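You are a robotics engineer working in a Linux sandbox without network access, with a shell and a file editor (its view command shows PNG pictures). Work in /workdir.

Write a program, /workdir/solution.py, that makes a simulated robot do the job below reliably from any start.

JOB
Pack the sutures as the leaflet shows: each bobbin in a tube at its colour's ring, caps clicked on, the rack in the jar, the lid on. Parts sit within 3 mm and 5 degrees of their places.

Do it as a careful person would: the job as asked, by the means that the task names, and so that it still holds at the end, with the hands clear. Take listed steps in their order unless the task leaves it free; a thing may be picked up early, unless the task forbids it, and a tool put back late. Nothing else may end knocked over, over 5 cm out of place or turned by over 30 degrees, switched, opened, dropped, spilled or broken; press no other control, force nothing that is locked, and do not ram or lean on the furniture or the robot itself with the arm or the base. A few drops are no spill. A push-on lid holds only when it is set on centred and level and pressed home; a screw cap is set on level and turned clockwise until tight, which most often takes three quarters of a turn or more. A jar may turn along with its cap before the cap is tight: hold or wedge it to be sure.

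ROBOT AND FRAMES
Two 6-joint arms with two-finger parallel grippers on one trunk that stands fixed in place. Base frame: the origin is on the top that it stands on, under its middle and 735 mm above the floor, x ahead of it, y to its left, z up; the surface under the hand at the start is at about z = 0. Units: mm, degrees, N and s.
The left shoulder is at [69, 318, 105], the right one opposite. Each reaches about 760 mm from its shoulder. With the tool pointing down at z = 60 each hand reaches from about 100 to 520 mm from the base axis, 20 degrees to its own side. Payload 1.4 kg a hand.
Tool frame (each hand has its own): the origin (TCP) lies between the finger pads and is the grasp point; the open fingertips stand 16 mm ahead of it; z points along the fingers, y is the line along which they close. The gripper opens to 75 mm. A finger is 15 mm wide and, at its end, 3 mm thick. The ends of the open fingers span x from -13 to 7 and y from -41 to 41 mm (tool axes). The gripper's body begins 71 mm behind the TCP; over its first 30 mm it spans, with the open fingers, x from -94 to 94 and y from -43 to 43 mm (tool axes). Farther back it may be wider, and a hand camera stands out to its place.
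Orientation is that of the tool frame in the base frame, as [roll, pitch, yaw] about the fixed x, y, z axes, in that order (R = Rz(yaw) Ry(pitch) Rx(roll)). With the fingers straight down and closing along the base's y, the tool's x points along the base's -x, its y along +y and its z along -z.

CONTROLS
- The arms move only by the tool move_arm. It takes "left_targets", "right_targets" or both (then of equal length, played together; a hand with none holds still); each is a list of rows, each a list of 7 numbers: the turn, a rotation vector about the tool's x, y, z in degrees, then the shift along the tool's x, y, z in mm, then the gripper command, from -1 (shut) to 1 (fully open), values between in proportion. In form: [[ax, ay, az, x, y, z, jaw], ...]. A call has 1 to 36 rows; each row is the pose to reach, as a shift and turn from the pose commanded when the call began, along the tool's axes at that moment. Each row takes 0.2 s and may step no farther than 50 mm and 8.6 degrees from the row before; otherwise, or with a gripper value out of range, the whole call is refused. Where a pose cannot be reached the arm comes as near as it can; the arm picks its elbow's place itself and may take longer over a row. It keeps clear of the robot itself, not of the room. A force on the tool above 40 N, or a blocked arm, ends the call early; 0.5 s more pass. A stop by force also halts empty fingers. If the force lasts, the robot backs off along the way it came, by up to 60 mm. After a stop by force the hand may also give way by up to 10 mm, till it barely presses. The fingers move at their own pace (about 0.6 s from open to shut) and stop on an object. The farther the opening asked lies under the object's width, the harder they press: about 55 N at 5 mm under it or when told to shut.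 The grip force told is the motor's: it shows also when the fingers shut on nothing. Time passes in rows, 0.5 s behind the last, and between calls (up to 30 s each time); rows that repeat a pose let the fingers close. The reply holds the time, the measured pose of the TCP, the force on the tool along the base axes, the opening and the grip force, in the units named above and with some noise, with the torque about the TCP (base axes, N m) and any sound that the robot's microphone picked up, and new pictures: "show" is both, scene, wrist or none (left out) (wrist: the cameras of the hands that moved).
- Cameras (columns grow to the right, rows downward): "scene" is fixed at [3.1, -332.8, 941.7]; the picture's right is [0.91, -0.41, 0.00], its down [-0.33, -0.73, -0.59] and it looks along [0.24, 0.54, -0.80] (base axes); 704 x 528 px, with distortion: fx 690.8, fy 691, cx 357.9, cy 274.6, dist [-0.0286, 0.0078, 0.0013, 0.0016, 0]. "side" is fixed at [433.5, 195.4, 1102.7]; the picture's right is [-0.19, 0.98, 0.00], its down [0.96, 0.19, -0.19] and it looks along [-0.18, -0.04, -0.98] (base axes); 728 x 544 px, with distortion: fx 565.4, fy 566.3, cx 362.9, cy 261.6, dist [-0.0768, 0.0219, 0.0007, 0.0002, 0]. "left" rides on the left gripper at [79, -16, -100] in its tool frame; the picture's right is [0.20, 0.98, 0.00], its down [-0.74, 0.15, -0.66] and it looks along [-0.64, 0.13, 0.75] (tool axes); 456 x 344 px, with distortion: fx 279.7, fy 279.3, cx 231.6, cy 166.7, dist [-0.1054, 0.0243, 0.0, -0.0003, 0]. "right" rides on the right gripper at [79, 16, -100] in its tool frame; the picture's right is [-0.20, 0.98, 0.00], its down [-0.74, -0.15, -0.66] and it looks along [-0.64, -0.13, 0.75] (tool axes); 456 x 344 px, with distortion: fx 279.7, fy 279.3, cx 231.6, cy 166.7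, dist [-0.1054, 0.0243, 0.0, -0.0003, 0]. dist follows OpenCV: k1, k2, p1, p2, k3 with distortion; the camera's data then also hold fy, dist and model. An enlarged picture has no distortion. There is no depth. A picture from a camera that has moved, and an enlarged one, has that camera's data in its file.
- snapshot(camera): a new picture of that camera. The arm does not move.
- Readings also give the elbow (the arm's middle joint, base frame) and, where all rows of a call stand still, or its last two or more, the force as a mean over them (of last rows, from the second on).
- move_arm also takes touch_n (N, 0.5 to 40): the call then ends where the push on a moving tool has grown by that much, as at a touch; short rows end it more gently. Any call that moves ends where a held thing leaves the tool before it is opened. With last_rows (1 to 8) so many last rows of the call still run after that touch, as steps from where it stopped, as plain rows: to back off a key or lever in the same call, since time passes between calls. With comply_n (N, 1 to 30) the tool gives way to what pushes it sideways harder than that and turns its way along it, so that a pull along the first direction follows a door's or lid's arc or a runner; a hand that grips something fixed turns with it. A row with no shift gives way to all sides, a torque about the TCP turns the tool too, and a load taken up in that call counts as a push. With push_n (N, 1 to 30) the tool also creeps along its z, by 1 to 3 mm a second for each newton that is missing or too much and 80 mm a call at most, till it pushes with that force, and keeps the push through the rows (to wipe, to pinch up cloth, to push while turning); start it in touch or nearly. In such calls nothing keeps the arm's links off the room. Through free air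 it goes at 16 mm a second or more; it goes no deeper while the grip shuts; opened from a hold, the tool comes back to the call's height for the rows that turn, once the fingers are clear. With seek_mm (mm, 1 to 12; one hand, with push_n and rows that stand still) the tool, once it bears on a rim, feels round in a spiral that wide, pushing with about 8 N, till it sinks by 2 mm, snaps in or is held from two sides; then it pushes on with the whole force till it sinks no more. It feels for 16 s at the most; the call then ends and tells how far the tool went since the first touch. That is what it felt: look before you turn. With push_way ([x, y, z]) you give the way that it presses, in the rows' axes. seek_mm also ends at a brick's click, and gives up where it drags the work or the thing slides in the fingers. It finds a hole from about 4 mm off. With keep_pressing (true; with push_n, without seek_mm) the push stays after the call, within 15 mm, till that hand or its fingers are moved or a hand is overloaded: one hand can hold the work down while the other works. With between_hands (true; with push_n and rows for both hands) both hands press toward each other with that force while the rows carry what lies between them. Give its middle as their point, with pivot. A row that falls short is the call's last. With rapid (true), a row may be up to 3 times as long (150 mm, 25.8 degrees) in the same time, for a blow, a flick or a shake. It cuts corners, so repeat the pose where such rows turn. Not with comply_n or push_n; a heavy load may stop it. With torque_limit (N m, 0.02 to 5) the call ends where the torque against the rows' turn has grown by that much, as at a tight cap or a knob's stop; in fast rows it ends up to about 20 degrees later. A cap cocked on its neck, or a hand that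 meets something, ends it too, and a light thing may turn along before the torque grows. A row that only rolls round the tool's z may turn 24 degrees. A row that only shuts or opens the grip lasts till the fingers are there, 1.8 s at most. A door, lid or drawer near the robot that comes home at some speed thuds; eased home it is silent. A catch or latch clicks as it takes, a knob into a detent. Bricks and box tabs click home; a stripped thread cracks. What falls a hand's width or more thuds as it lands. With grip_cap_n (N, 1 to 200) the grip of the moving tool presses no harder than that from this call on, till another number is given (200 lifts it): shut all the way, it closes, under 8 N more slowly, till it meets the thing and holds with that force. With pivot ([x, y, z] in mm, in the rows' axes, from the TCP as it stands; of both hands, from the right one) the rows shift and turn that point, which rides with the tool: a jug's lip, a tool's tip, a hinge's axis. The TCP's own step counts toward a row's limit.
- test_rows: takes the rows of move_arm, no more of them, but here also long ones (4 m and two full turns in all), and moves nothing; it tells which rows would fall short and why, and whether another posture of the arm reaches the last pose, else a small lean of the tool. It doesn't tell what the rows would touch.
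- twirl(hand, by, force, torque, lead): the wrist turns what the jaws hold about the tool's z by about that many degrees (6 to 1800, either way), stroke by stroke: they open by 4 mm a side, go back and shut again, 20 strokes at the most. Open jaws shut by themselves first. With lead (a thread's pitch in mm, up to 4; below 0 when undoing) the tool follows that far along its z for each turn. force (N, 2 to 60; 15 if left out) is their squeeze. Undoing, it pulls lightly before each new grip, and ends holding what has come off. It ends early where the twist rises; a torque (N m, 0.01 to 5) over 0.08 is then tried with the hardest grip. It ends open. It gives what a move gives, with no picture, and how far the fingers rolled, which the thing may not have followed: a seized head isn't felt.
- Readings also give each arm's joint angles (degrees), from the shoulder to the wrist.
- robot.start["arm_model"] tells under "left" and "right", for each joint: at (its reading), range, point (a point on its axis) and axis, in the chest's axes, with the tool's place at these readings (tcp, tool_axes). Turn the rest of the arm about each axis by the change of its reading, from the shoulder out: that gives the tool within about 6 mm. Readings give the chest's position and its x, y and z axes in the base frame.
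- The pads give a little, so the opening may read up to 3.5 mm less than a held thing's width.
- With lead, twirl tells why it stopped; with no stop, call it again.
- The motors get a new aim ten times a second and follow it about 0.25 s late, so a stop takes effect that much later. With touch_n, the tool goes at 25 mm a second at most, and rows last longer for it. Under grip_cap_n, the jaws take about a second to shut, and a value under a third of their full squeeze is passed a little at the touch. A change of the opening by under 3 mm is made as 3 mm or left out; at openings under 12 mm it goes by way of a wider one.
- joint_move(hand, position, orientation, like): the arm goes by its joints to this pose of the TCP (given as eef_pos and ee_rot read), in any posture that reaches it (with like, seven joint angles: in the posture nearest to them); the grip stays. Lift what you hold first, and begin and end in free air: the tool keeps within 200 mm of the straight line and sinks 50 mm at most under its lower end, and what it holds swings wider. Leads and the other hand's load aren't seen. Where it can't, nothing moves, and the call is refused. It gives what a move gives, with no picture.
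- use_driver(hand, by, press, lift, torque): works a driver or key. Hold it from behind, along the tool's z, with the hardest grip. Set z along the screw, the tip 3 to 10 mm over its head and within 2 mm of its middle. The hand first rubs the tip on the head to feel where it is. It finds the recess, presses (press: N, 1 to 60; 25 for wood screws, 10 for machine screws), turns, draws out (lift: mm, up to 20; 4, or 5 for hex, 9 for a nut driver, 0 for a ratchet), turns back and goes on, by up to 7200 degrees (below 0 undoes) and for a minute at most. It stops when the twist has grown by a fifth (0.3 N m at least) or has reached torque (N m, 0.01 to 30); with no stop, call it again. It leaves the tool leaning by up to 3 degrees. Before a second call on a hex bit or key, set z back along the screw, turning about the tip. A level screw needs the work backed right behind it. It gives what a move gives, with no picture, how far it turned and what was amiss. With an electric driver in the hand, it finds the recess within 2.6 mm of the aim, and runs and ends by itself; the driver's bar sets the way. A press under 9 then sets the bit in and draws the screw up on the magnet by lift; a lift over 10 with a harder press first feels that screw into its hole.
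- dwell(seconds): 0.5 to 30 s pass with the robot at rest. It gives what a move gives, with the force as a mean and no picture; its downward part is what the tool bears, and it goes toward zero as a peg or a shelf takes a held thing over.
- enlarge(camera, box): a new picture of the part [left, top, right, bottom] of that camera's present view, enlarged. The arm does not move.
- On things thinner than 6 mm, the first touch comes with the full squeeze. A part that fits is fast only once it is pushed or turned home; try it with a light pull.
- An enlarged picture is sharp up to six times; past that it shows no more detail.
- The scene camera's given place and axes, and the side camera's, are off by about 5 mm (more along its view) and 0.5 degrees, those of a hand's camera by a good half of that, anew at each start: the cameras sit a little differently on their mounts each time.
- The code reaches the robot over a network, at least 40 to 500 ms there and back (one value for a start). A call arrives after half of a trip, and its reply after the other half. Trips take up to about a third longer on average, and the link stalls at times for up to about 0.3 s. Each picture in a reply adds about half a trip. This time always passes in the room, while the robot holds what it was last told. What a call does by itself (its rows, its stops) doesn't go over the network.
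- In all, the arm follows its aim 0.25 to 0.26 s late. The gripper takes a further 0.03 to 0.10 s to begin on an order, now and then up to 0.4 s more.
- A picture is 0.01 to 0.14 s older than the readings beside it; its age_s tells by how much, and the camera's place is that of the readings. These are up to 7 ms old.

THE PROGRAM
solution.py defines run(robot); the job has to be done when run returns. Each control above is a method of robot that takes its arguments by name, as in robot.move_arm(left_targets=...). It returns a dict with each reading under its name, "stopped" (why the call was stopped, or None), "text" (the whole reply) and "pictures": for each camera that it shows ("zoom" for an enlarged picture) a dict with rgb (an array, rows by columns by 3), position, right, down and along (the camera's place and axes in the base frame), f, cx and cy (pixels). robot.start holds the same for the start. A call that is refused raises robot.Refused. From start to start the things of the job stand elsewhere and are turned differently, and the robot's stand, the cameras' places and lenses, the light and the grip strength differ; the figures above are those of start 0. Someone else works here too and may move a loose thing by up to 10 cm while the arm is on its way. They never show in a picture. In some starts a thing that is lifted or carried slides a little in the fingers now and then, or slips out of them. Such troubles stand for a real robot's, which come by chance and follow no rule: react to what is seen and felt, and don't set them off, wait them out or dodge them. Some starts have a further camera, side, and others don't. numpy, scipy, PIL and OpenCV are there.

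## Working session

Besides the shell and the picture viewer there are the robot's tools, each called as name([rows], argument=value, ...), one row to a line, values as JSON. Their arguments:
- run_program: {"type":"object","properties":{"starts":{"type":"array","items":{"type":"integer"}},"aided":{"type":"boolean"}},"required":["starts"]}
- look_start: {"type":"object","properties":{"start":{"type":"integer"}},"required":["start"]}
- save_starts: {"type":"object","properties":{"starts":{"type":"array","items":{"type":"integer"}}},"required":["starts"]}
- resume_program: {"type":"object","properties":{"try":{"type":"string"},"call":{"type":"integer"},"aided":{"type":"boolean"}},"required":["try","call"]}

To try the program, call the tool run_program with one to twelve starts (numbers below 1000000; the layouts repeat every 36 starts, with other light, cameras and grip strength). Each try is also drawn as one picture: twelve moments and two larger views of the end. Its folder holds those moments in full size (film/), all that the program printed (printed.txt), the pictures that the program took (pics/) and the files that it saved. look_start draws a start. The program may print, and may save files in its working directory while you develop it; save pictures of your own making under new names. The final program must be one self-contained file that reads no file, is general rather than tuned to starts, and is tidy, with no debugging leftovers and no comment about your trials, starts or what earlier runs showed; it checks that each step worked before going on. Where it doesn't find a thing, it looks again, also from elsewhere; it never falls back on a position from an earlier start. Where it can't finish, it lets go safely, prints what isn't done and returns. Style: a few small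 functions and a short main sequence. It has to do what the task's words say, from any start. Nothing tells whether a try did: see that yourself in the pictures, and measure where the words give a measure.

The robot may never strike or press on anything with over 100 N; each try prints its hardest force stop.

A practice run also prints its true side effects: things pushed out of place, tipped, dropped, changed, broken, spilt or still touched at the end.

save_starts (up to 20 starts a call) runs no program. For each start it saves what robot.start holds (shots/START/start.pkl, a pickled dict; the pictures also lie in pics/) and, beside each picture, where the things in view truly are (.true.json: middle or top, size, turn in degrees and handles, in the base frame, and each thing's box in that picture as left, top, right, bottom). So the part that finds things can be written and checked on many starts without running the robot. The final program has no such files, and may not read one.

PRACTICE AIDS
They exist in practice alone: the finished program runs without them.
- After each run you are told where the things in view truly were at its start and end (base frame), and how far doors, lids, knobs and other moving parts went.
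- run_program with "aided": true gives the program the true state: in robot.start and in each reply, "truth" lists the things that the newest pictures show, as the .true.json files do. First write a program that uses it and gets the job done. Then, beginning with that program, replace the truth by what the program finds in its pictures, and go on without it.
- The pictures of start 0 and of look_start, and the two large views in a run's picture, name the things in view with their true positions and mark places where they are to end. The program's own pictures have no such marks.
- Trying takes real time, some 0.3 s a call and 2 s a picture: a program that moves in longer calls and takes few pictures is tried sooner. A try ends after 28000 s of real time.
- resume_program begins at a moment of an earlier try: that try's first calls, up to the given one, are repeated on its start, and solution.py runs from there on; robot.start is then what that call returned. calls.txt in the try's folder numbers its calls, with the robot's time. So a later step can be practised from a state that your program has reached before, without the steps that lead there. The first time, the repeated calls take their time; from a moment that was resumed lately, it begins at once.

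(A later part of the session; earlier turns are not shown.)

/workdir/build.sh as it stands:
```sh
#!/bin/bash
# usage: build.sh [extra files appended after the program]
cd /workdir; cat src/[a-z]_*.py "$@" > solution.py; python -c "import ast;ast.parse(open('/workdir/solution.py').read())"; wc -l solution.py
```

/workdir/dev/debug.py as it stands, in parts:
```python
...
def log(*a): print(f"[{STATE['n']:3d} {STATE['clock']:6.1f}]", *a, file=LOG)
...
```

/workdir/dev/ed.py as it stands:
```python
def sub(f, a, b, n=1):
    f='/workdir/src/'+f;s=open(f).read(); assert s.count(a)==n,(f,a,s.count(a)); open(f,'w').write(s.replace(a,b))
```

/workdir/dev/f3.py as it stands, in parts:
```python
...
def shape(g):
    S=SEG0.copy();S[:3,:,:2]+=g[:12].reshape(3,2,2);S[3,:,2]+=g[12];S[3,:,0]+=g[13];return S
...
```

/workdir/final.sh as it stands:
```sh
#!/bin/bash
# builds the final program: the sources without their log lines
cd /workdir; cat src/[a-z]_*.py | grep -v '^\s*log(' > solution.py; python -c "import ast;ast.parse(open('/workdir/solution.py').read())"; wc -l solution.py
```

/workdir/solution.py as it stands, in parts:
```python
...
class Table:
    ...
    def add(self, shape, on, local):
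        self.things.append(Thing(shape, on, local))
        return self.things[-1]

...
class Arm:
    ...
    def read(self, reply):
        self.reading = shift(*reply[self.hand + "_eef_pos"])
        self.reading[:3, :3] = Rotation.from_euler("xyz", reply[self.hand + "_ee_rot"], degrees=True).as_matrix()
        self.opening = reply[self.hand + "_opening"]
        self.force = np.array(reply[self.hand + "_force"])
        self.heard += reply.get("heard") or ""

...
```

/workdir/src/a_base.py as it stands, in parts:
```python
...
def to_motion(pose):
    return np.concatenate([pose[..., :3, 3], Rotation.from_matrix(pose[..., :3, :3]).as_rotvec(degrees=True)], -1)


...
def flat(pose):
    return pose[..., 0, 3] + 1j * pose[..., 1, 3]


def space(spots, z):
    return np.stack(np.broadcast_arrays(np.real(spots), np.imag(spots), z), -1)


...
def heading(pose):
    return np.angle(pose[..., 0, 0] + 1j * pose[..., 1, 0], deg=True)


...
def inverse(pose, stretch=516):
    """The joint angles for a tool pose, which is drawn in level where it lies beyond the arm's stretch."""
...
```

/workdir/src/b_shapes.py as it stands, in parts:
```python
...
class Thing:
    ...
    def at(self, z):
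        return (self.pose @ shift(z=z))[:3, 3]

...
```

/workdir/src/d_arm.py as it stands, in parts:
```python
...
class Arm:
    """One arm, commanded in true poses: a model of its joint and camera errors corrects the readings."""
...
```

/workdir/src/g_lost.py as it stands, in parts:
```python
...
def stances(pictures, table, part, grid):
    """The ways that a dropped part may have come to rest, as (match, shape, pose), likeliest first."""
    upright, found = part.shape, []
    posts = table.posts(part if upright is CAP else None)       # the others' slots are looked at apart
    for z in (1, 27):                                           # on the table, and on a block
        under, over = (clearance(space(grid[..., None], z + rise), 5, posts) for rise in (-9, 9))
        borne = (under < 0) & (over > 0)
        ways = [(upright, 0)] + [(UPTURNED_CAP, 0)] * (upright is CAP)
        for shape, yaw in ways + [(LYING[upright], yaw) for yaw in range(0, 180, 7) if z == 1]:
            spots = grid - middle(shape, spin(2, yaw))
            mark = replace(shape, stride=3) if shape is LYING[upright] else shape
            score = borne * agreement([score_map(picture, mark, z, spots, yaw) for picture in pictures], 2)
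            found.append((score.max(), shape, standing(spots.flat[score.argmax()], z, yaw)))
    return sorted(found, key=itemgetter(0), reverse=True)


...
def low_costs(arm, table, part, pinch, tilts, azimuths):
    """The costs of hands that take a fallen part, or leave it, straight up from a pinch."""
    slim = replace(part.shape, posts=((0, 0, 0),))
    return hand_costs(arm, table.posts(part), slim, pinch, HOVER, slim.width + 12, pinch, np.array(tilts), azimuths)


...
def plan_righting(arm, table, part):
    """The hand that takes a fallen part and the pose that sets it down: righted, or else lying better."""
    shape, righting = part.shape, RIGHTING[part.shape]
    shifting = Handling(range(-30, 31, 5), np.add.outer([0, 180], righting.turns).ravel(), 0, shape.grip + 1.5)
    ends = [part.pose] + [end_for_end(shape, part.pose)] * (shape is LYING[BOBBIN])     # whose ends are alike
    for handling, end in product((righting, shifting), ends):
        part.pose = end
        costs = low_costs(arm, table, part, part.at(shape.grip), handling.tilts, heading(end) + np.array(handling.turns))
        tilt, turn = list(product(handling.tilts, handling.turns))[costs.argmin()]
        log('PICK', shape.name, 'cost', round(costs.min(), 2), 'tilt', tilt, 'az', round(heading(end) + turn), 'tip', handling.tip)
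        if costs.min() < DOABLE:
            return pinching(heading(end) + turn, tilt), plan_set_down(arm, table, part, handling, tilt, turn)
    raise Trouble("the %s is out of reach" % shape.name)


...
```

```bash
cd /workdir/dev; python v2.py 3 0.9 030_start8:183,189,191; cat ../src/c_vision.py
```

```text
# ---------------------------------------------------------------- seeing

DOUBT = 0.008   # the share of its outline that makes up for finding a thing 1 mm from where it was


def camera_pose(shot):
    pose = shift(*shot["position"])
    pose[:3, :3] = Rotation.from_matrix(np.array([shot["right"], shot["down"], shot["along"]]).T).as_matrix()
    return pose


def sample(image, at, border=cv2.BORDER_REPLICATE):
    return cv2.remap(image, np.float32(at.real), np.float32(at.imag), cv2.INTER_LINEAR, borderMode=border)


class Picture:
    """An enlarged picture, which has no distortion, and the pose of its camera."""

    def __init__(self, shot, camera):
        self.shot, self.camera = shot, camera
        self.image = cv2.GaussianBlur(np.sqrt(128 * shot["rgb"].astype(np.float32)), (0, 0), 0.7)
        self.grain = max(0.3, 1.3 * np.median(norm(self.image[2::8, ::4] - self.image[:-2:8, ::4], axis=2)))
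        tensor = ((cv2.Sobel(self.image, -1, 1, 0) + 1j * cv2.Sobel(self.image, -1, 0, 1)) ** 2).sum(2) / 64
        self.normals = np.dstack([tensor.real, tensor.imag]) / (abs(tensor) + self.grain ** 2 / 3)[..., None]

    def project(self, points):
        x, y, z = np.moveaxis((points - self.camera[:3, 3]) @ self.camera[:3, :3], -1, 0)
        return (x + 1j * y) / np.maximum(z, 1) * self.shot["f"] + complex(self.shot["cx"], self.shot["cy"])

    def shows(self, at, margin=2):
        height, width = self.image.shape[:2]
        return (at.real > margin) & (at.imag > margin) & (at.real < width - margin) & (at.imag < height - margin)

    def pixel(self, pose):
        """The width of a pixel at this pose."""
        return norm((pose - self.camera)[:3, 3]) / self.shot["f"]

    def trace(self, shape, pose):
        """The shape's outline, where it lies in the picture, and its normals there."""
        points, directions = shape.outline((inv(pose) @ self.camera)[:3, 3])
        at, beside = (self.project(transform(pose, points + step * directions)) for step in (0, 0.1))
        return points, at, 1j * np.exp(1j * np.angle(beside - at))

    def match(self, shape, pose, shifts):
        """How well the outline runs along edges (up to 1), for each shift in the pose's own axes."""
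        points, _, normal = self.trace(shape, pose)
        seen = sample(self.normals, self.project(transform(pose, points + shifts[:, None])), cv2.BORDER_CONSTANT)
        return (seen[..., 0] @ (normal ** 2).real + seen[..., 1] @ (normal ** 2).imag) / len(points)

    def edges(self, at, normal, reach):
        """Offsets along each normal, and for each how surely an edge lies there (0 to 1)."""
        offsets = np.arange(-reach - 1.5, reach + 1.6, 0.5)
        level = sum(sample(self.image, at[:, None] + normal[:, None] * (offsets + 1j * side)) for side in range(-2, 3))
        slope = norm(level[:, 4:] - level[:, :-4], axis=2) / 5
        middle = slope[:, 1:-1]
        peaks = (middle >= slope[:, :-2]) & (middle > slope[:, 2:]) & self.shows(at)[:, None]
        return offsets[3:-3], peaks * middle ** 4 / (middle ** 4 + (2.5 * self.grain) ** 4)

    def colour(self, points):
        return np.median(sample(self.image, self.project(points)[None])[0], axis=0)

    def fit(self, shape, start, spread, pivot=np.eye(4), widths=(3, 2, 1.5, 1, 1)):
        """Move a pose till the shape's outline lies on edges. Returns it with the share of outline found.

        The spread tells how far it may be off along, and turned about, the axes of a pivot that rides on it.
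        """
        def moved(motion):
            return start @ pivot @ to_pose(motion) @ inv(pivot)

        motion, prior = np.zeros(6), np.diag(1 / np.square(spread))
        for width in widths:
            points, at, normal = self.trace(shape, moved(motion))
            nearby = np.array([moved(motion + step) for step in 0.01 * np.eye(6)])
            slopes = ((self.project(transform(nearby, points)) - at) / normal).real.T / 0.01
            offsets, sureness = self.edges(at, normal, round(3 * width))
            step = np.zeros(6)
            for _ in range(5):
                share = sureness * np.exp(-0.5 * ((offsets - (slopes @ step)[:, None]) / width) ** 2)
                total = share.sum(1) + 1e-9
                weighted = slopes.T * total / (total + 0.3) / (2 * width) ** 2
                step = np.linalg.solve(weighted @ slopes + prior, weighted @ (share @ offsets / total) - prior @ motion)
            motion += step
        return moved(motion), share.max(1).sum() / max(self.shows(at).sum(), min(0.3 * len(at), 70))

    def locate(self, shape, guess, reach, spread):
        """Fit a shape that stands up to reach beside the guess."""
        step = max(1.5 * self.pixel(guess), reach / 50)
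        shifts = space(square(0, reach, step).ravel(), 0)
        matches = self.match(shape, guess, shifts) - DOUBT * norm(shifts, axis=1)
        return self.fit(shape, guess @ shift(*shifts[matches.argmax()]), spread)


def square(middle, half, step):
    line = step * np.arange(-(half // step), half // step + 1)
    return middle + line + 1j * line[:, None]


def score_map(picture, shape, z, grid, yaw=0, size=40):
    """The match for the shape standing at each spot of the grid."""
    score = np.zeros(grid.shape, np.float32)
    for row, column in product(range(0, len(grid), size), repeat=2):
        patch = np.s_[row:row + size, column:column + size]
        middle, spots = grid[patch].mean(), grid[patch]
        if picture.shows(picture.project(space(spots[::13, ::13], z + shape.top / 2))).any():
            matches = picture.match(shape, standing(middle, z, yaw), space((spots.ravel() - middle) / polar(yaw), 0))
            score[patch] = matches.reshape(spots.shape)
    return score


def agreement(scores, size):
    """At each spot, the mean of the two best score maps, which may be a little apart."""
    return np.sort(maximum_filter(scores, (1, size, size)), axis=0)[-2:].mean(0)


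def pattern_map(score, step, slots, period):
    """For each spot, the best mean score over a turned pattern of slots, and that turn."""
    span = max(abs(slots).max(), 1)
    pad, size = int(span / step) + 2, len(score)
    padded = np.pad(maximum_filter(score, 2), pad)
    best, yaws = np.zeros_like(score), np.zeros_like(score)
    for yaw in np.arange(0, period, 57 * step / span):
        corners = np.round(slots * polar(yaw) / step + 0.5 + 0.5j) + pad * (1 + 1j)
        mean = sum(padded[int(at.imag):, int(at.real):][:size, :size] for at in corners) / len(slots)
        yaws[mean > best] = yaw
        best = np.maximum(best, mean)
    return best, yaws


def sightings(pictures, shape, grid, taken=()):
    """The likeliest places of a thing, best first, as (match, pose); taken cylinders are left out."""
    sign, step = SIGNS[shape], abs(grid[0, 1] - grid[0, 0])
    scores = [np.zeros(grid.shape, np.float32)] + [score_map(picture, sign.mark, sign.z, grid) for picture in pictures]
    if shape is JAR and len(pictures) > 1:      # the glass is so faint that two pictures have to agree
        score = agreement(scores, 5)
    else:
        score = np.max(scores, axis=0)
    for spot, radius, _ in taken:
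        score[abs(grid - spot) < radius.real] = 0
    score, yaws = pattern_map(score, step, sign.slots, sign.period)
    for _ in range(4):
        best = score.argmax()
        yield score.flat[best], standing(grid.flat[best], 0, yaws.flat[best])
        score[abs(grid - grid.flat[best]) < 60] = 0
```

View /workdir/view/a.png

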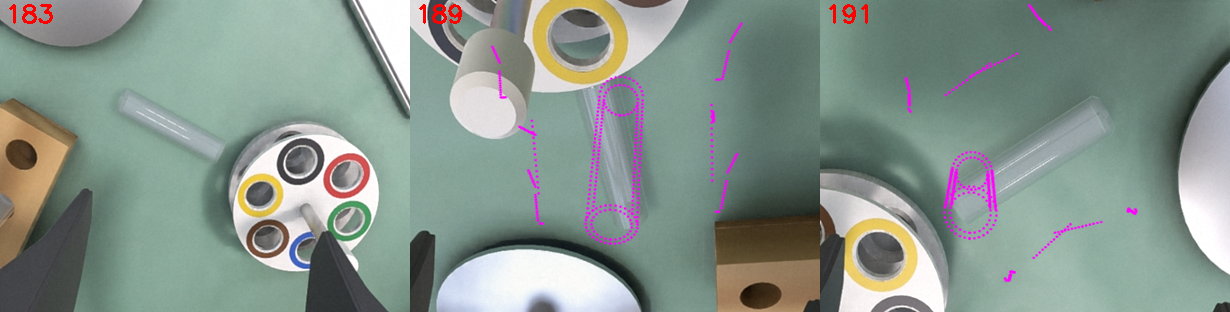

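```bash
cd /workdir/dev; python - <<'E'
from ed import sub
sub('g_lost.py','''        part.pose = end
        costs = low_costs(arm, table, part, part.at(shape.grip), handling.tilts, heading(end) + np.array(handling.turns))
''','''        part.pose, pinch = end, space(flat(end), max(end[2, 3], 1.5) + shape.grip)
        costs = low_costs(arm, table, part, pinch, handling.tilts, heading(end) + np.array(handling.turns))
''')
sub('g_lost.py',"# the others' slots are looked at apart","# a cap may have fallen back into the tray")
E
grep -n "table.posts(part if" ../src/g_lost.py; cd ..; ./build.sh dev/debug.py; cd dev; python z2.py 0 3 8 24 5 14; python fake.py 0 24 | tail -5
```

```text
31:    posts = table.posts(part if upright is CAP else None)       # a cap may have fallen back into the tray
1768 solution.py
[(('bobbin', 'direct'), 5), (('bobbin', 'lay'), 6), (('bobbin', 'the fallen b'), 1), (('cap', 'lay'), 5), (('cap', 'the fallen c'), 1), (('cap^', 'direct'), 8), (('cap^', 'lay'), 1), (('cap^', 'the upturned'), 3), (('tube', 'direct'), 2), (('tube', 'lay'), 6), (('tube', 'the fallen t'), 4)] 10.971809387207031
[0.62 0.66 0.71 0.76 0.76 0.95 1.11 1.27 1.38 1.47 1.65 1.67 1.81 1.85 1.85 1.86 1.87 1.94 1.98 2.05 2.06 2.08 2.08 2.16 2.17 2.23 2.35 2.54 2.58 2.58 2.6  2.62 2.68]
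0  274 21 s ['right full rack to jar cost 0.38 tilt 35', 'the full rack does not sit right', 'right full rack to jar cost 1.72 tilt 5', 'right lid to jar cost 0.03 tilt 25'] [('load', 'full rack', np.float64(3.0)), ('load', 'lid', np.float64(-5.0))]
24  274 15 s ['right full rack to jar cost 1.8 tilt 45', 'the full rack does not sit right', 'right full rack to jar cost 5.18 tilt 35', 'right lid to jar cost 0.19 tilt 35'] [('load', 'full rack', np.float64(3.0)), ('load', 'lid', np.float64(-5.0))]
```

```bash
cd /workdir; ./final.sh; awk 'length>120{print FILENAME": "FNR": "length}' solution.py; python - <<'E'
import ast,re,collections
src=open('/workdir/solution.py').read();t=ast.parse(src)
names=set()
for n in ast.walk(t):
    if isinstance(n,(ast.FunctionDef,ast.ClassDef)): names.add(n.name)
    elif isinstance(n,(ast.Import,ast.ImportFrom)): names|={(a.asname or a.name) for a in n.names}
    elif isinstance(n,ast.Name) and isinstance(n.ctx,ast.Store): names.add(n.id)
    elif isinstance(n,ast.Attribute) and isinstance(n.ctx,ast.Store): names.add(n.attr)
    elif isinstance(n,ast.arg): names.add(n.arg)
for n in sorted(names):
    if len(re.findall(r'\b'+n+r'\b',src))<2: print('unused',n)
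# unused locals
for f in ast.walk(t):
    if isinstance(f,ast.FunctionDef):
        st={n.id for n in ast.walk(f) if isinstance(n,ast.Name) and isinstance(n.ctx,ast.Store)}|{a.arg for a in f.args.args}
        ld={n.id for n in ast.walk(f) if isinstance(n,ast.Name) and isinstance(n.ctx,ast.Load)}
        if st-ld-{'_','self'}: print(f.name,st-ld-{'_','self'})
import builtins
top={n.id for n in ast.walk(t) if isinstance(n,ast.Name) and isinstance(n.ctx,ast.Load)}-names-set(dir(builtins))
print('undefined',top)
E
grep -n "log\b\|open(\|truth\|print" solution.py
```

```text
1690 solution.py
undefined {'refusal', 'loss'}
1688:            print("Stopped: %s. Not done: %s." % (trouble, ", ".join(name for name, _ in STEPS[number:])))
```

```bash
cd /workdir; cp solution.py /tmp/final_031.py
```

```text
(no output)
```

run_program(starts=[213,214,215,216,217,218,219,220,221,222,223,224])

```text
start 213: the program ran to its end; ended at 1289 s after 746 calls; force stops 0; side effects: none; picture: runs/031_start213/film.png
truly, at the start (base frame, mm): tube rack middle [317.0, 117.0, 59.0], turned -86.0 degrees; suture tube middle [467.0, 409.0, 41.0], turned -3.0 degrees; suture bobbin middle [298.0, 278.0, 35.0], turned 34.0 degrees; suture tube middle [465.0, 369.0, 41.0], turned -3.0 degrees; suture bobbin middle [231.0, 378.0, 35.0], turned 34.0 degrees; suture tube middle [463.0, 329.0, 41.0], turned -3.0 degrees; suture bobbin middle [342.0, 211.0, 35.0], turned 34.0 degrees; suture tube middle [461.0, 289.0, 41.0], turned -3.0 degrees; suture bobbin middle [253.0, 344.0, 35.0], turned 34.0 degrees; suture tube middle [459.0, 249.0, 41.0], turned -3.0 degrees; suture bobbin middle [320.0, 245.0, 35.0], turned 34.0 degrees; suture tube middle [457.0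, 209.0, 41.0], turned -3.0 degrees; suture bobbin middle [276.0, 311.0, 35.0], turned 34.0 degrees; soaking jar middle [504.0, -168.0, 67.0], turned -91.0 degrees; steel lid middle [435.0, -10.0, 19.0], turned 0.0 degrees; tube cap middle [233.0, -67.0, 12.0], turned 15.0 degrees
truly, at the end (base frame, mm): tube rack middle [504.0, -167.0, 64.0], turned -126.0 degrees; suture tube middle [532.0, -154.0, 45.0], turned -155.0 degrees; suture bobbin middle [478.0, -150.0, 43.0], turned -49.0 degrees; suture tube middle [475.0, -180.0, 45.0], turned -12.0 degrees; suture bobbin middle [475.0, -180.0, 43.0], turned -79.0 degrees; suture tube middle [500.0, -199.0, 45.0], turned -64.0 degrees; suture bobbin middle [500.0, -199.0, 43.0], turned -18.0 degrees; suture tube middle [529.0, -186.0, 45.0], turned -3.0 degrees; suture bobbin middle [528.0, -186.0, 43.0], turned -121.0 degrees; suture tube middle [507.0, -136.0, 45.0], turned -63.0 degrees; suture bobbin middle [533.0, -155.0, 43.0], turned -21.0 degrees; suture tube middle [478.0, -149.0, 45.0], turned -64.0 degrees; suture bobbin middle [508.0, -136.0, 43.0], turned -70.0 degrees; soaking jar middle [503.0, -168.0, 67.0], turned -91.0 degrees; steel lid middle [504.0, -169.0, 145.0], turned -20.0 degrees; tube cap middle [529.0, -186.0, 78.0], turned -6.0 degrees

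start 214: the program ran to its end; ended at 1329 s after 707 calls; force stops 0; side effects: none; picture: runs/031_start214/film.png
truly, at the start (base frame, mm): tube rack middle [308.0, 208.0, 59.0], turned -82.0 degrees; suture tube middle [443.0, 461.0, 41.0], turned -9.0 degrees; suture bobbin middle [248.0, 449.0, 35.0], turned 22.0 degrees; suture tube middle [437.0, 421.0, 41.0], turned -9.0 degrees; suture bobbin middle [203.0, 560.0, 35.0], turned 22.0 degrees; suture tube middle [431.0, 382.0, 41.0], turned -9.0 degrees; suture bobbin middle [278.0, 375.0, 35.0], turned 22.0 degrees; suture tube middle [425.0, 342.0, 41.0], turned -9.0 degrees; suture bobbin middle [218.0, 523.0, 35.0], turned 22.0 degrees; suture tube middle [418.0, 303.0, 41.0], turned -9.0 degrees; suture bobbin middle [263.0, 412.0, 35.0], turned 22.0 degrees; suture tube middle [412.0, 263.0, 41.0], turned -9.0 degrees; suture bobbin middle [233.0, 486.0, 35.0], turned 22.0 degrees; soaking jar middle [482.0, -94.0, 67.0], turned 165.0 degrees; steel lid middle [405.0, 58.0, 19.0], turned -91.0 degrees; tube cap middle [200.0, 67.0, 12.0], turned -11.0 degrees
truly, at the end (base frame, mm): tube rack middle [482.0, -93.0, 64.0], turned -113.0 degrees; suture tube middle [457.0, -113.0, 45.0], turned -19.0 degrees; suture bobbin middle [454.0, -82.0, 43.0], turned -44.0 degrees; suture tube middle [478.0, -62.0, 45.0], turned -140.0 degrees; suture bobbin middle [457.0, -113.0, 43.0], turned -84.0 degrees; suture tube middle [508.0, -75.0, 45.0], turned -120.0 degrees; suture bobbin middle [486.0, -125.0, 43.0], turned -35.0 degrees; suture tube middle [453.0, -81.0, 45.0], turned -58.0 degrees; suture bobbin middle [512.0, -107.0, 43.0], turned -123.0 degrees; suture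 tube middle [486.0, -125.0, 45.0], turned -49.0 degrees; suture bobbin middle [507.0, -75.0, 43.0], turned -51.0 degrees; suture tube middle [511.0, -106.0, 45.0], turned 11.0 degrees; suture bobbin middle [479.0, -61.0, 43.0], turned -94.0 degrees; soaking jar middle [482.0, -94.0, 67.0], turned 165.0 degrees; steel lid middle [482.0, -94.0, 145.0], turned -111.0 degrees; tube cap middle [508.0, -75.0, 78.0], turned 40.0 degrees

start 215: the program ran to its end; ended at 1250 s after 721 calls; force stops 0; side effects: none; picture: runs/031_start215/film.png
truly, at the start (base frame, mm): tube rack middle [295.0, 226.0, 59.0], turned -92.0 degrees; suture tube middle [385.0, 512.0, 41.0], turned 7.0 degrees; suture bobbin middle [241.0, 402.0, 35.0], turned 23.0 degrees; suture tube middle [390.0, 473.0, 41.0], turned 7.0 degrees; suture bobbin middle [194.0, 513.0, 35.0], turned 23.0 degrees; suture tube middle [396.0, 433.0, 41.0], turned 7.0 degrees; suture bobbin middle [273.0, 329.0, 35.0], turned 23.0 degrees; suture tube middle [401.0, 393.0, 41.0], turned 7.0 degrees; suture bobbin middle [210.0, 476.0, 35.0], turned 23.0 degrees; suture tube middle [406.0, 354.0, 41.0], turned 7.0 degrees; suture bobbin middle [257.0, 366.0, 35.0], turned 23.0 degrees; suture tube middle [411.0, 314.0, 41.0], turned 7.0 degrees; suture bobbin middle [226.0, 439.0, 35.0], turned 23.0 degrees; soaking jar middle [417.0, -172.0, 67.0], turned -8.0 degrees; steel lid middle [423.0, 85.0, 19.0], turned -3.0 degrees; tube cap middle [249.0, 88.0, 12.0], turned -17.0 degrees
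truly, at the end (base frame, mm): tube rack middle [419.0, -172.0, 64.0], turned -143.0 degrees; suture tube middle [400.0, -146.0, 45.0], turned -44.0 degrees; suture bobbin middle [400.0, -146.0, 43.0], turned -84.0 degrees; suture tube middle [431.0, -142.0, 45.0], turned -116.0 degrees; suture bobbin middle [389.0, -176.0, 43.0], turned -111.0 degrees; suture tube middle [388.0, -175.0, 45.0], turned -35.0 degrees; suture bobbin middle [406.0, -201.0, 43.0], turned -72.0 degrees; suture tube middle [406.0, -201.0, 45.0], turned -83.0 degrees; suture bobbin middle [439.0, -197.0, 43.0], turned -38.0 degrees; suture tube middle [438.0, -197.0, 45.0], turned -23.0 degrees; suture bobbin middle [451.0, -169.0, 43.0], turned -99.0 degrees; suture tube middle [451.0, -168.0, 45.0], turned -145.0 degrees; suture bobbin middle [431.0, -142.0, 43.0], turned -72.0 degrees; soaking jar middle [419.0, -171.0, 67.0], turned -9.0 degrees; steel lid middle [419.0, -171.0, 145.0], turned -33.0 degrees; tube cap middle [451.0, -168.0, 78.0], turned -8.0 degrees

start 216: the program ran to its end; ended at 1516 s after 675 calls; force stops 0; side effects: none; picture: runs/031_start216/film.png
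truly, at the start (base frame, mm): tube rack middle [222.0, 218.0, 59.0], turned -71.0 degrees; suture tube middle [365.0, 502.0, 41.0], turned 28.0 degrees; suture bobbin middle [253.0, 429.0, 35.0], turned 8.0 degrees; suture tube middle [383.0, 466.0, 41.0], turned 28.0 degrees; suture bobbin middle [236.0, 548.0, 35.0], turned 8.0 degrees; suture tube middle [402.0, 431.0, 41.0], turned 28.0 degrees; suture bobbin middle [265.0, 350.0, 35.0], turned 8.0 degrees; suture tube middle [420.0, 396.0, 41.0], turned 28.0 degrees; suture bobbin middle [242.0, 509.0, 35.0], turned 8.0 degrees; suture tube middle [439.0, 360.0, 41.0], turned 28.0 degrees; suture bobbin middle [259.0, 390.0, 35.0], turned 8.0 degrees; suture tube middle [457.0, 325.0, 41.0], turned 28.0 degrees; suture bobbin middle [247.0, 469.0, 35.0], turned 8.0 degrees; soaking jar middle [424.0, -144.0, 67.0], turned -14.0 degrees; steel lid middle [430.0, 81.0, 19.0], turned -9.0 degrees; tube cap middle [238.0, 70.0, 12.0], turned -2.0 degrees
truly, at the end (base frame, mm): tube rack middle [423.0, -144.0, 64.0], turned -123.0 degrees; suture tube middle [425.0, -113.0, 45.0], turned -123.0 degrees; suture bobbin middle [396.0, -126.0, 43.0], turned -93.0 degrees; suture tube middle [421.0, -175.0, 45.0], turned -64.0 degrees; suture bobbin middle [395.0, -158.0, 43.0], turned -102.0 degrees; suture tube middle [449.0, -162.0, 45.0], turned 6.0 degrees; suture bobbin middle [421.0, -175.0, 43.0], turned -71.0 degrees; suture tube middle [451.0, -130.0, 45.0], turned -116.0 degrees; suture bobbin middle [449.0, -161.0, 43.0], turned -169.0 degrees; suture tube middle [397.0, -127.0, 45.0], turned -32.0 degrees; suture bobbin middle [451.0, -130.0, 43.0], turned -72.0 degrees; suture tube middle [395.0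, -158.0, 45.0], turned -73.0 degrees; suture bobbin middle [425.0, -113.0, 43.0], turned -123.0 degrees; soaking jar middle [424.0, -144.0, 67.0], turned -14.0 degrees; steel lid middle [423.0, -145.0, 145.0], turned -39.0 degrees; tube cap middle [425.0, -113.0, 78.0], turned -43.0 degrees

start 217: the program ran to its end; ended at 1410 s after 712 calls; force stops 0; side effects: none; picture: runs/031_start217/film.png
truly, at the start (base frame, mm): tube rack middle [374.0, 206.0, 59.0], turned 83.0 degrees; suture tube middle [363.0, 577.0, 41.0], turned 10.0 degrees; suture bobbin middle [224.0, 439.0, 35.0], turned -3.0 degrees; suture tube middle [370.0, 538.0, 41.0], turned 10.0 degrees; suture bobbin middle [230.0, 558.0, 35.0], turned -3.0 degrees; suture tube middle [378.0, 498.0, 41.0], turned 10.0 degrees; suture bobbin middle [220.0, 359.0, 35.0], turned -3.0 degrees; suture tube middle [385.0, 459.0, 41.0], turned 10.0 degrees; suture bobbin middle [228.0, 518.0, 35.0], turned -3.0 degrees; suture tube middle [392.0, 420.0, 41.0], turned 10.0 degrees; suture bobbin middle [222.0, 399.0, 35.0], turned -3.0 degrees; suture tube middle [399.0, 380.0, 41.0], turned 10.0 degrees; suture bobbin middle [226.0, 479.0, 35.0], turned -3.0 degrees; soaking jar middle [474.0, -119.0, 67.0], turned 72.0 degrees; steel lid middle [413.0, 34.0, 19.0], turned 12.0 degrees; tube cap middle [144.0, 91.0, 12.0], turned 6.0 degrees
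truly, at the end (base frame, mm): tube rack middle [473.0, -118.0, 64.0], turned 53.0 degrees; suture tube middle [448.0, -99.0, 45.0], turned -81.0 degrees; suture bobbin middle [498.0, -138.0, 43.0], turned -76.0 degrees; suture tube middle [477.0, -87.0, 45.0], turned -110.0 degrees; suture bobbin middle [503.0, -106.0, 43.0], turned -134.0 degrees; suture tube middle [444.0, -130.0, 45.0], turned -38.0 degrees; suture bobbin middle [476.0, -88.0, 43.0], turned -130.0 degrees; suture tube middle [502.0, -107.0, 45.0], turned -120.0 degrees; suture bobbin middle [447.0, -100.0, 43.0], turned -93.0 degrees; suture tube middle [468.0, -149.0, 45.0], turned -68.0 degrees; suture bobbin middle [444.0, -131.0, 43.0], turned -123.0 degrees; suture tube middle [498.0, -137.0, 45.0], turned 0.0 degrees; suture bobbin middle [468.0, -149.0, 43.0], turned -81.0 degrees; soaking jar middle [474.0, -119.0, 67.0], turned 72.0 degrees; steel lid middle [474.0, -117.0, 145.0], turned -8.0 degrees; tube cap middle [444.0, -130.0, 78.0], turned -44.0 degrees

start 218: the program ran to its end; ended at 1239 s after 694 calls; force stops 0; side effects: none; picture: runs/031_start218/film.png
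truly, at the start (base frame, mm): tube rack middle [280.0, 105.0, 59.0], turned -29.0 degrees; suture tube middle [357.0, 437.0, 41.0], turned 3.0 degrees; suture bobbin middle [231.0, 313.0, 35.0], turned -17.0 degrees; suture tube middle [360.0, 397.0, 41.0], turned 3.0 degrees; suture bobbin middle [267.0, 428.0, 35.0], turned -17.0 degrees; suture tube middle [362.0, 357.0, 41.0], turned 3.0 degrees; suture bobbin middle [207.0, 237.0, 35.0], turned -17.0 degrees; suture tube middle [364.0, 317.0, 41.0], turned 3.0 degrees; suture bobbin middle [255.0, 389.0, 35.0], turned -17.0 degrees; suture tube middle [367.0, 277.0, 41.0], turned 3.0 degrees; suture bobbin middle [219.0, 275.0, 35.0], turned -17.0 degrees; suture tube middle [369.0, 237.0, 41.0], turned 3.0 degrees; suture bobbin middle [243.0, 351.0, 35.0], turned -17.0 degrees; soaking jar middle [461.0, -184.0, 67.0], turned -137.0 degrees; steel lid middle [438.0, -28.0, 19.0], turned -1.0 degrees; tube cap middle [260.0, -33.0, 12.0], turned 5.0 degrees
truly, at the end (base frame, mm): tube rack middle [461.0, -184.0, 64.0], turned -66.0 degrees; suture tube middle [464.0, -152.0, 45.0], turned -83.0 degrees; suture bobbin middle [432.0, -197.0, 43.0], turned -123.0 degrees; suture tube middle [436.0, -166.0, 45.0], turned -73.0 degrees; suture bobbin middle [458.0, -215.0, 43.0], turned -127.0 degrees; suture tube middle [487.0, -202.0, 45.0], turned -12.0 degrees; suture bobbin middle [486.0, -203.0, 43.0], turned -148.0 degrees; suture tube middle [458.0, -215.0, 45.0], turned -53.0 degrees; suture bobbin middle [489.0, -172.0, 43.0], turned -144.0 degrees; suture tube middle [433.0, -197.0, 45.0], turned -4.0 degrees; suture bobbin middle [463.0, -152.0, 43.0], turned -129.0 degrees; suture tube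 middle [490.0, -171.0, 45.0], turned -124.0 degrees; suture bobbin middle [435.0, -166.0, 43.0], turned -106.0 degrees; soaking jar middle [461.0, -184.0, 67.0], turned -137.0 degrees; steel lid middle [462.0, -184.0, 145.0], turned -21.0 degrees; tube cap middle [487.0, -202.0, 78.0], turned -11.0 degrees

start 219: the program ran to its end; ended at 1287 s after 744 calls; force stops 0; side effects: none; picture: runs/031_start219/film.png
truly, at the start (base frame, mm): tube rack middle [277.0, 181.0, 59.0], turned -86.0 degrees; suture tube middle [465.0, 349.0, 41.0], turned -1.0 degrees; suture bobbin middle [246.0, 396.0, 35.0], turned 16.0 degrees; suture tube middle [464.0, 309.0, 41.0], turned -1.0 degrees; suture bobbin middle [212.0, 511.0, 35.0], turned 16.0 degrees; suture tube middle [463.0, 269.0, 41.0], turned -1.0 degrees; suture bobbin middle [268.0, 319.0, 35.0], turned 16.0 degrees; suture tube middle [462.0, 229.0, 41.0], turned -1.0 degrees; suture bobbin middle [223.0, 473.0, 35.0], turned 16.0 degrees; suture tube middle [461.0, 189.0, 41.0], turned -1.0 degrees; suture bobbin middle [257.0, 357.0, 35.0], turned 16.0 degrees; suture tube middle [460.0, 149.0, 41.0], turned -1.0 degrees; suture bobbin middle [235.0, 434.0, 35.0], turned 16.0 degrees; soaking jar middle [473.0, -152.0, 67.0], turned -108.0 degrees; steel lid middle [439.0, 40.0, 19.0], turned -3.0 degrees; tube cap middle [203.0, 24.0, 12.0], turned 19.0 degrees
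truly, at the end (base frame, mm): tube rack middle [473.0, -152.0, 64.0], turned -135.0 degrees; suture tube middle [443.0, -161.0, 45.0], turned -20.0 degrees; suture bobbin middle [452.0, -129.0, 43.0], turned -91.0 degrees; suture tube middle [465.0, -182.0, 45.0], turned -71.0 degrees; suture bobbin middle [444.0, -161.0, 43.0], turned -125.0 degrees; suture tube middle [496.0, -175.0, 45.0], turned -18.0 degrees; suture bobbin middle [465.0, -182.0, 43.0], turned -67.0 degrees; suture tube middle [504.0, -144.0, 45.0], turned -132.0 degrees; suture bobbin middle [496.0, -175.0, 43.0], turned -152.0 degrees; suture tube middle [482.0, -122.0, 45.0], turned -114.0 degrees; suture bobbin middle [504.0, -144.0, 43.0], turned -87.0 degrees; suture tube middle [451.0, -129.0, 45.0], turned -40.0 degrees; suture bobbin middle [481.0, -122.0, 43.0], turned -99.0 degrees; soaking jar middle [474.0, -152.0, 67.0], turned -108.0 degrees; steel lid middle [473.0, -152.0, 145.0], turned -23.0 degrees; tube cap middle [504.0, -144.0, 78.0], turned 50.0 degrees

start 220: the program ran to its end; ended at 440 s after 119 calls; force stops 0; side effects: none; picture: runs/031_start220/film.png
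truly, at the start (base frame, mm): tube rack middle [281.0, 276.0, 59.0], turned -22.0 degrees; suture tube middle [416.0, 499.0, 41.0], turned 11.0 degrees; suture bobbin middle [163.0, 375.0, 35.0], turned 8.0 degrees; suture tube middle [424.0, 460.0, 41.0], turned 11.0 degrees; suture bobbin middle [146.0, 494.0, 35.0], turned 8.0 degrees; suture tube middle [431.0, 421.0, 41.0], turned 11.0 degrees; suture bobbin middle [175.0, 296.0, 35.0], turned 8.0 degrees; suture tube middle [438.0, 381.0, 41.0], turned 11.0 degrees; suture bobbin middle [152.0, 454.0, 35.0], turned 8.0 degrees; suture tube middle [446.0, 342.0, 41.0], turned 11.0 degrees; suture bobbin middle [169.0, 336.0, 35.0], turned 8.0 degrees; suture tube middle [453.0, 303.0, 41.0], turned 11.0 degrees; suture bobbin middle [158.0, 415.0, 35.0], turned 8.0 degrees; soaking jar middle [435.0, -167.0, 67.0], turned 13.0 degrees; steel lid middle [400.0, 97.0, 19.0], turned 2.0 degrees; tube cap middle [213.0, 49.0, 12.0], turned -5.0 degrees
truly, at the end (base frame, mm): tube rack middle [281.0, 276.0, 59.0], turned -22.0 degrees; suture tube middle [416.0, 499.0, 41.0], turned 11.0 degrees; suture bobbin middle [163.0, 375.0, 35.0], turned 8.0 degrees; suture tube middle [424.0, 460.0, 41.0], turned 11.0 degrees; suture bobbin middle [146.0, 494.0, 35.0], turned 8.0 degrees; suture tube middle [431.0, 421.0, 41.0], turned 11.0 degrees; suture bobbin middle [175.0, 296.0, 35.0], turned 8.0 degrees; suture tube middle [438.0, 381.0, 41.0], turned 11.0 degrees; suture bobbin middle [152.0, 454.0, 35.0], turned 8.0 degrees; suture tube middle [446.0, 342.0, 41.0], turned 11.0 degrees; suture bobbin middle [169.0, 336.0, 35.0], turned 8.0 degrees; suture tube middle [453.0, 303.0, 41.0], turned 11.0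 degrees; suture bobbin middle [158.0, 415.0, 35.0], turned 8.0 degrees; soaking jar middle [435.0, -167.0, 67.0], turned 13.0 degrees; steel lid middle [400.0, 97.0, 19.0], turned 2.0 degrees; tube cap middle [213.0, 49.0, 12.0], turned -5.0 degrees
Stopped: row 1 steps farther than a row can; nothing moved. Not done: finding the things, matching the colours, the tubes in the rack, the bobbins in the tubes, the caps on the tubes, the rack in the jar, the lid on the jar.

start 221: the program ran to its end; ended at 1326 s after 684 calls; force stops 0; side effects: none; picture: runs/031_start221/film.png
truly, at the start (base frame, mm): tube rack middle [288.0, 126.0, 59.0], turned -142.0 degrees; suture tube middle [448.0, 360.0, 41.0], turned -1.0 degrees; suture bobbin middle [306.0, 346.0, 35.0], turned -15.0 degrees; suture tube middle [447.0, 320.0, 41.0], turned -1.0 degrees; suture bobbin middle [338.0, 461.0, 35.0], turned -15.0 degrees; suture tube middle [447.0, 280.0, 41.0], turned -1.0 degrees; suture bobbin middle [285.0, 268.0, 35.0], turned -15.0 degrees; suture tube middle [447.0, 240.0, 41.0], turned -1.0 degrees; suture bobbin middle [328.0, 423.0, 35.0], turned -15.0 degrees; suture tube middle [446.0, 200.0, 41.0], turned -1.0 degrees; suture bobbin middle [296.0, 307.0, 35.0], turned -15.0 degrees; suture tube middle [446.0, 160.0, 41.0], turned -1.0 degrees; suture bobbin middle [317.0, 384.0, 35.0], turned -15.0 degrees; soaking jar middle [451.0, -237.0, 67.0], turned 42.0 degrees; steel lid middle [435.0, -12.0, 19.0], turned 10.0 degrees; tube cap middle [193.0, -81.0, 12.0], turned 34.0 degrees
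truly, at the end (base frame, mm): tube rack middle [451.0, -236.0, 64.0], turned 167.0 degrees; suture tube middle [421.0, -245.0, 45.0], turned -139.0 degrees; suture tube middle [444.0, -267.0, 45.0], turned -69.0 degrees; suture bobbin middle [428.0, -215.0, 43.0], turned -101.0 degrees; suture tube middle [474.0, -257.0, 45.0], turned -9.0 degrees; suture bobbin middle [420.0, -245.0, 43.0], turned -94.0 degrees; suture tube middle [481.0, -227.0, 45.0], turned -130.0 degrees; suture bobbin middle [443.0, -267.0, 43.0], turned -80.0 degrees; suture tube middle [428.0, -215.0, 45.0], turned -62.0 degrees; suture tube middle [458.0, -205.0, 45.0], turned -70.0 degrees; suture bobbin middle [480.0, -227.0, 43.0], turned -85.0 degrees; soaking jar middle [451.0, -237.0, 67.0], turned 42.0 degrees; steel lid middle [451.0, -237.0, 145.0], turned -20.0 degrees; tube cap middle [474.0, -257.0, 78.0], turned 106.0 degrees; tube cap middle [481.0, -227.0, 78.0], turned 86.0 degrees; tube cap middle [428.0, -215.0, 78.0], turned 54.0 degrees

start 222: the program ran to its end; ended at 1259 s after 700 calls; force stops 0; side effects: none; picture: runs/031_start222/film.png
truly, at the start (base frame, mm): tube rack middle [286.0, 120.0, 59.0], turned 163.0 degrees; suture tube middle [441.0, 420.0, 41.0], turned 3.0 degrees; suture bobbin middle [239.0, 342.0, 35.0], turned 10.0 degrees; suture tube middle [443.0, 381.0, 41.0], turned 3.0 degrees; suture bobbin middle [218.0, 460.0, 35.0], turned 10.0 degrees; suture tube middle [445.0, 341.0, 41.0], turned 3.0 degrees; suture bobbin middle [252.0, 263.0, 35.0], turned 10.0 degrees; suture tube middle [448.0, 301.0, 41.0], turned 3.0 degrees; suture bobbin middle [225.0, 421.0, 35.0], turned 10.0 degrees; suture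 tube middle [450.0, 261.0, 41.0], turned 3.0 degrees; suture bobbin middle [246.0, 302.0, 35.0], turned 10.0 degrees; suture tube middle [452.0, 221.0, 41.0], turned 3.0 degrees; suture bobbin middle [232.0, 381.0, 35.0], turned 10.0 degrees; soaking jar middle [530.0, -242.0, 67.0], turned -63.0 degrees; steel lid middle [439.0, -4.0, 19.0], turned 1.0 degrees; tube cap middle [264.0, -44.0, 12.0], turned -7.0 degrees
truly, at the end (base frame, mm): tube rack middle [529.0, -241.0, 64.0], turned 113.0 degrees; suture tube middle [504.0, -223.0, 45.0], turned -78.0 degrees; suture tube middle [500.0, -254.0, 45.0], turned -128.0 degrees; suture bobbin middle [533.0, -209.0, 43.0], turned -142.0 degrees; suture tube middle [525.0, -273.0, 45.0], turned -58.0 degrees; suture bobbin middle [505.0, -223.0, 43.0], turned -73.0 degrees; suture tube middle [554.0, -260.0, 45.0], turned -7.0 degrees; suture bobbin middle [501.0, -254.0, 43.0], turned -103.0 degrees; suture tube middle [558.0, -229.0, 45.0], turned -127.0 degrees; suture bobbin middle [524.0, -273.0, 43.0], turned -77.0 degrees; suture tube middle [533.0, -210.0, 45.0], turned -97.0 degrees; suture bobbin middle [554.0, -261.0, 43.0], turned -170.0 degrees; soaking jar middle [530.0, -242.0, 67.0], turned -63.0 degrees; steel lid middle [530.0, -243.0, 145.0], turned -27.0 degrees; tube cap middle [554.0, -260.0, 78.0], turned -28.0 degrees; tube cap middle [525.0, -273.0, 78.0], turned -6.0 degrees

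start 223: the program ran to its end; ended at 1311 s after 668 calls; force stops 0; side effects: none; picture: runs/031_start223/film.png
truly, at the start (base frame, mm): tube rack middle [259.0, 161.0, 59.0], turned -153.0 degrees; suture tube middle [414.0, 365.0, 41.0], turned -9.0 degrees; suture bobbin middle [246.0, 343.0, 35.0], turned 20.0 degrees; suture tube middle [408.0, 325.0, 41.0], turned -9.0 degrees; suture bobbin middle [204.0, 455.0, 35.0], turned 20.0 degrees; suture tube middle [402.0, 286.0, 41.0], turned -9.0 degrees; suture bobbin middle [274.0, 268.0, 35.0], turned 20.0 degrees; suture tube middle [395.0, 246.0, 41.0], turned -9.0 degrees; suture bobbin middle [218.0, 418.0, 35.0], turned 20.0 degrees; suture tube middle [389.0, 207.0, 41.0], turned -9.0 degrees; suture bobbin middle [260.0, 305.0, 35.0], turned 20.0 degrees; suture tube middle [382.0, 167.0, 41.0], turned -9.0 degrees; suture bobbin middle [232.0, 380.0, 35.0], turned 20.0 degrees; soaking jar middle [441.0, -142.0, 67.0], turned 131.0 degrees; steel lid middle [431.0, 38.0, 19.0], turned -85.0 degrees; tube cap middle [194.0, 24.0, 12.0], turned 0.0 degrees
truly, at the end (base frame, mm): tube rack middle [439.0, -142.0, 64.0], turned 158.0 degrees; suture tube middle [408.0, -147.0, 45.0], turned -169.0 degrees; suture tube middle [419.0, -117.0, 45.0], turned -38.0 degrees; suture bobbin middle [420.0, -116.0, 43.0], turned -113.0 degrees; suture tube middle [427.0, -171.0, 45.0], turned -88.0 degrees; suture bobbin middle [408.0, -147.0, 43.0], turned -65.0 degrees; suture tube middle [459.0, -167.0, 45.0], turned -28.0 degrees; suture bobbin middle [427.0, -172.0, 43.0], turned -104.0 degrees; suture tube middle [470.0, -138.0, 45.0], turned -148.0 degrees; suture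 bobbin middle [459.0, -167.0, 43.0], turned -152.0 degrees; suture tube middle [451.0, -112.0, 45.0], turned -100.0 degrees; soaking jar middle [441.0, -142.0, 67.0], turned 131.0 degrees; steel lid middle [440.0, -142.0, 145.0], turned -104.0 degrees; tube cap middle [470.0, -138.0, 78.0], turned 21.0 degrees; tube cap middle [419.0, -117.0, 78.0], turned -119.0 degrees; tube cap middle [451.0, -112.0, 78.0], turned -20.0 degrees

start 224: the program ran to its end; ended at 1331 s after 656 calls; force stops 0; side effects: none; picture: runs/031_start224/film.png
truly, at the start (base frame, mm): tube rack middle [246.0, 201.0, 59.0], turned 94.0 degrees; suture tube middle [466.0, 429.0, 41.0], turned -12.0 degrees; suture bobbin middle [225.0, 433.0, 35.0], turned -28.0 degrees; suture tube middle [458.0, 390.0, 41.0], turned -12.0 degrees; suture bobbin middle [283.0, 538.0, 35.0], turned -28.0 degrees; suture tube middle [449.0, 351.0, 41.0], turned -12.0 degrees; suture bobbin middle [187.0, 362.0, 35.0], turned -28.0 degrees; suture tube middle [441.0, 312.0, 41.0], turned -12.0 degrees; suture bobbin middle [263.0, 503.0, 35.0], turned -28.0 degrees; suture tube middle [433.0, 273.0, 41.0], turned -12.0 degrees; suture bobbin middle [206.0, 397.0, 35.0], turned -28.0 degrees; suture tube middle [425.0, 233.0, 41.0], turned -12.0 degrees; suture bobbin middle [244.0, 468.0, 35.0], turned -28.0 degrees; soaking jar middle [423.0, -141.0, 67.0], turned 87.0 degrees; steel lid middle [433.0, 115.0, 19.0], turned 2.0 degrees; tube cap middle [198.0, 78.0, 12.0], turned -30.0 degrees
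truly, at the end (base frame, mm): tube rack middle [423.0, -142.0, 64.0], turned 44.0 degrees; suture tube middle [432.0, -111.0, 45.0], turned -151.0 degrees; suture bobbin middle [445.0, -165.0, 43.0], turned 153.0 degrees; suture tube middle [393.0, -149.0, 45.0], turned -46.0 degrees; suture bobbin middle [455.0, -135.0, 43.0], turned -156.0 degrees; suture tube middle [454.0, -135.0, 45.0], turned -142.0 degrees; suture bobbin middle [432.0, -112.0, 43.0], turned 161.0 degrees; suture tube middle [402.0, -119.0, 45.0], turned -74.0 degrees; suture bobbin middle [403.0, -119.0, 43.0], turned -118.0 degrees; suture tube middle [414.0, -172.0, 45.0], turned -71.0 degrees; suture bobbin middle [393.0, -149.0, 43.0], turned 176.0 degrees; suture tube middle [445.0, -164.0, 45.0], turned -14.0 degrees; suture bobbin middle [415.0, -172.0, 43.0], turned -155.0 degrees; soaking jar middle [423.0, -141.0, 67.0], turned 87.0 degrees; steel lid middle [423.0, -142.0, 145.0], turned -19.0 degrees; tube cap middle [454.0, -135.0, 78.0], turned 1.0 degrees
```

```bash
cd /workdir; ls runs/031_start220 runs/031_start220/pics | head -30; tail -22 runs/031_start220/calls.txt | cut -c1-260
```

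```text
runs/031_start220:
calls.txt
film
film.png
pics
printed.txt
solution.py

runs/031_start220/pics:
000_left.json
000_left.png
000_right.json
000_right.png
000_scene.json
000_scene.png
000_side.json
000_side.png
002_zoom.json
002_zoom.png
007_zoom.json
007_zoom.png
011_zoom.json
011_zoom.png
014_zoom.json
014_zoom.png
017_zoom.json
017_zoom.png
022_zoom.json
022_zoom.png
025_zoom.json
97 358.9 s move_arm
98 365.3 s move_arm
99 373.4 s move_arm
100 374.5 s move_arm
101 374.8 s enlarge
102 381.1 s move_arm
103 381.4 s enlarge
104 389.6 s move_arm
105 389.9 s enlarge
106 395.7 s move_arm
107 395.9 s enlarge
108 406.2 s move_arm
109 406.4 s enlarge
110 411.1 s move_arm
111 411.3 s enlarge
112 415.6 s move_arm
113 415.8 s enlarge
114 420.2 s move_arm
115 421.7 s move_arm
116 428.0 s move_arm
117 434.0 s move_arm
118 439.9 s move_arm
```

View /workdir/runs/031_start220/film.png

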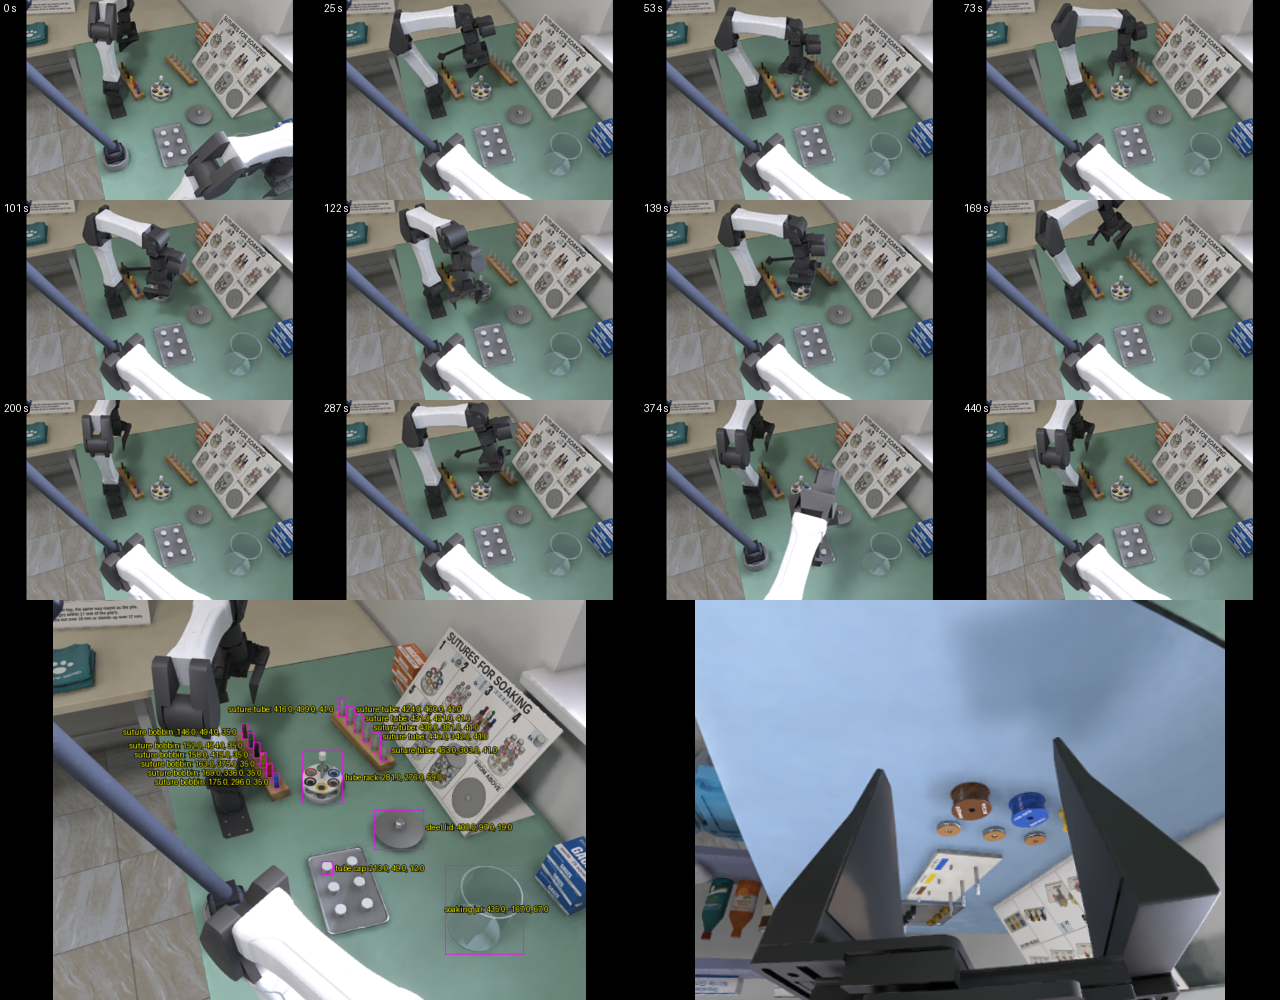

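```bash
cd /workdir; cat > dev/x_survey.py <<'E'


# dev only: the survey alone, with the joints logged
STEPS = STEPS[:1]
_follow = Arm.follow
def follow(arm, poses, **options):
    log('JOINTS aim', inverse(inv(arm.base) @ arm.aim).round(1), 'first', inverse(inv(arm.base) @ poses[0]).round(1), 'last', inverse(inv(arm.base) @ poses[-1]).round(1), 'step', to_motion(inv(arm.aim) @ poses[0]).round(1))
    try: return _follow(arm, poses, **options)
    except Trouble as e:
        log('FOLLOW TROUBLE', e); raise
Arm.follow = follow
_read = Arm.read
def read(arm, reply):
    _read(arm, reply); log('   read joints', reply[arm.hand + '_joint angles'])
Arm.read = read
E
./build.sh dev/debug.py dev/x_survey.py
```

```text
1783 solution.py
```

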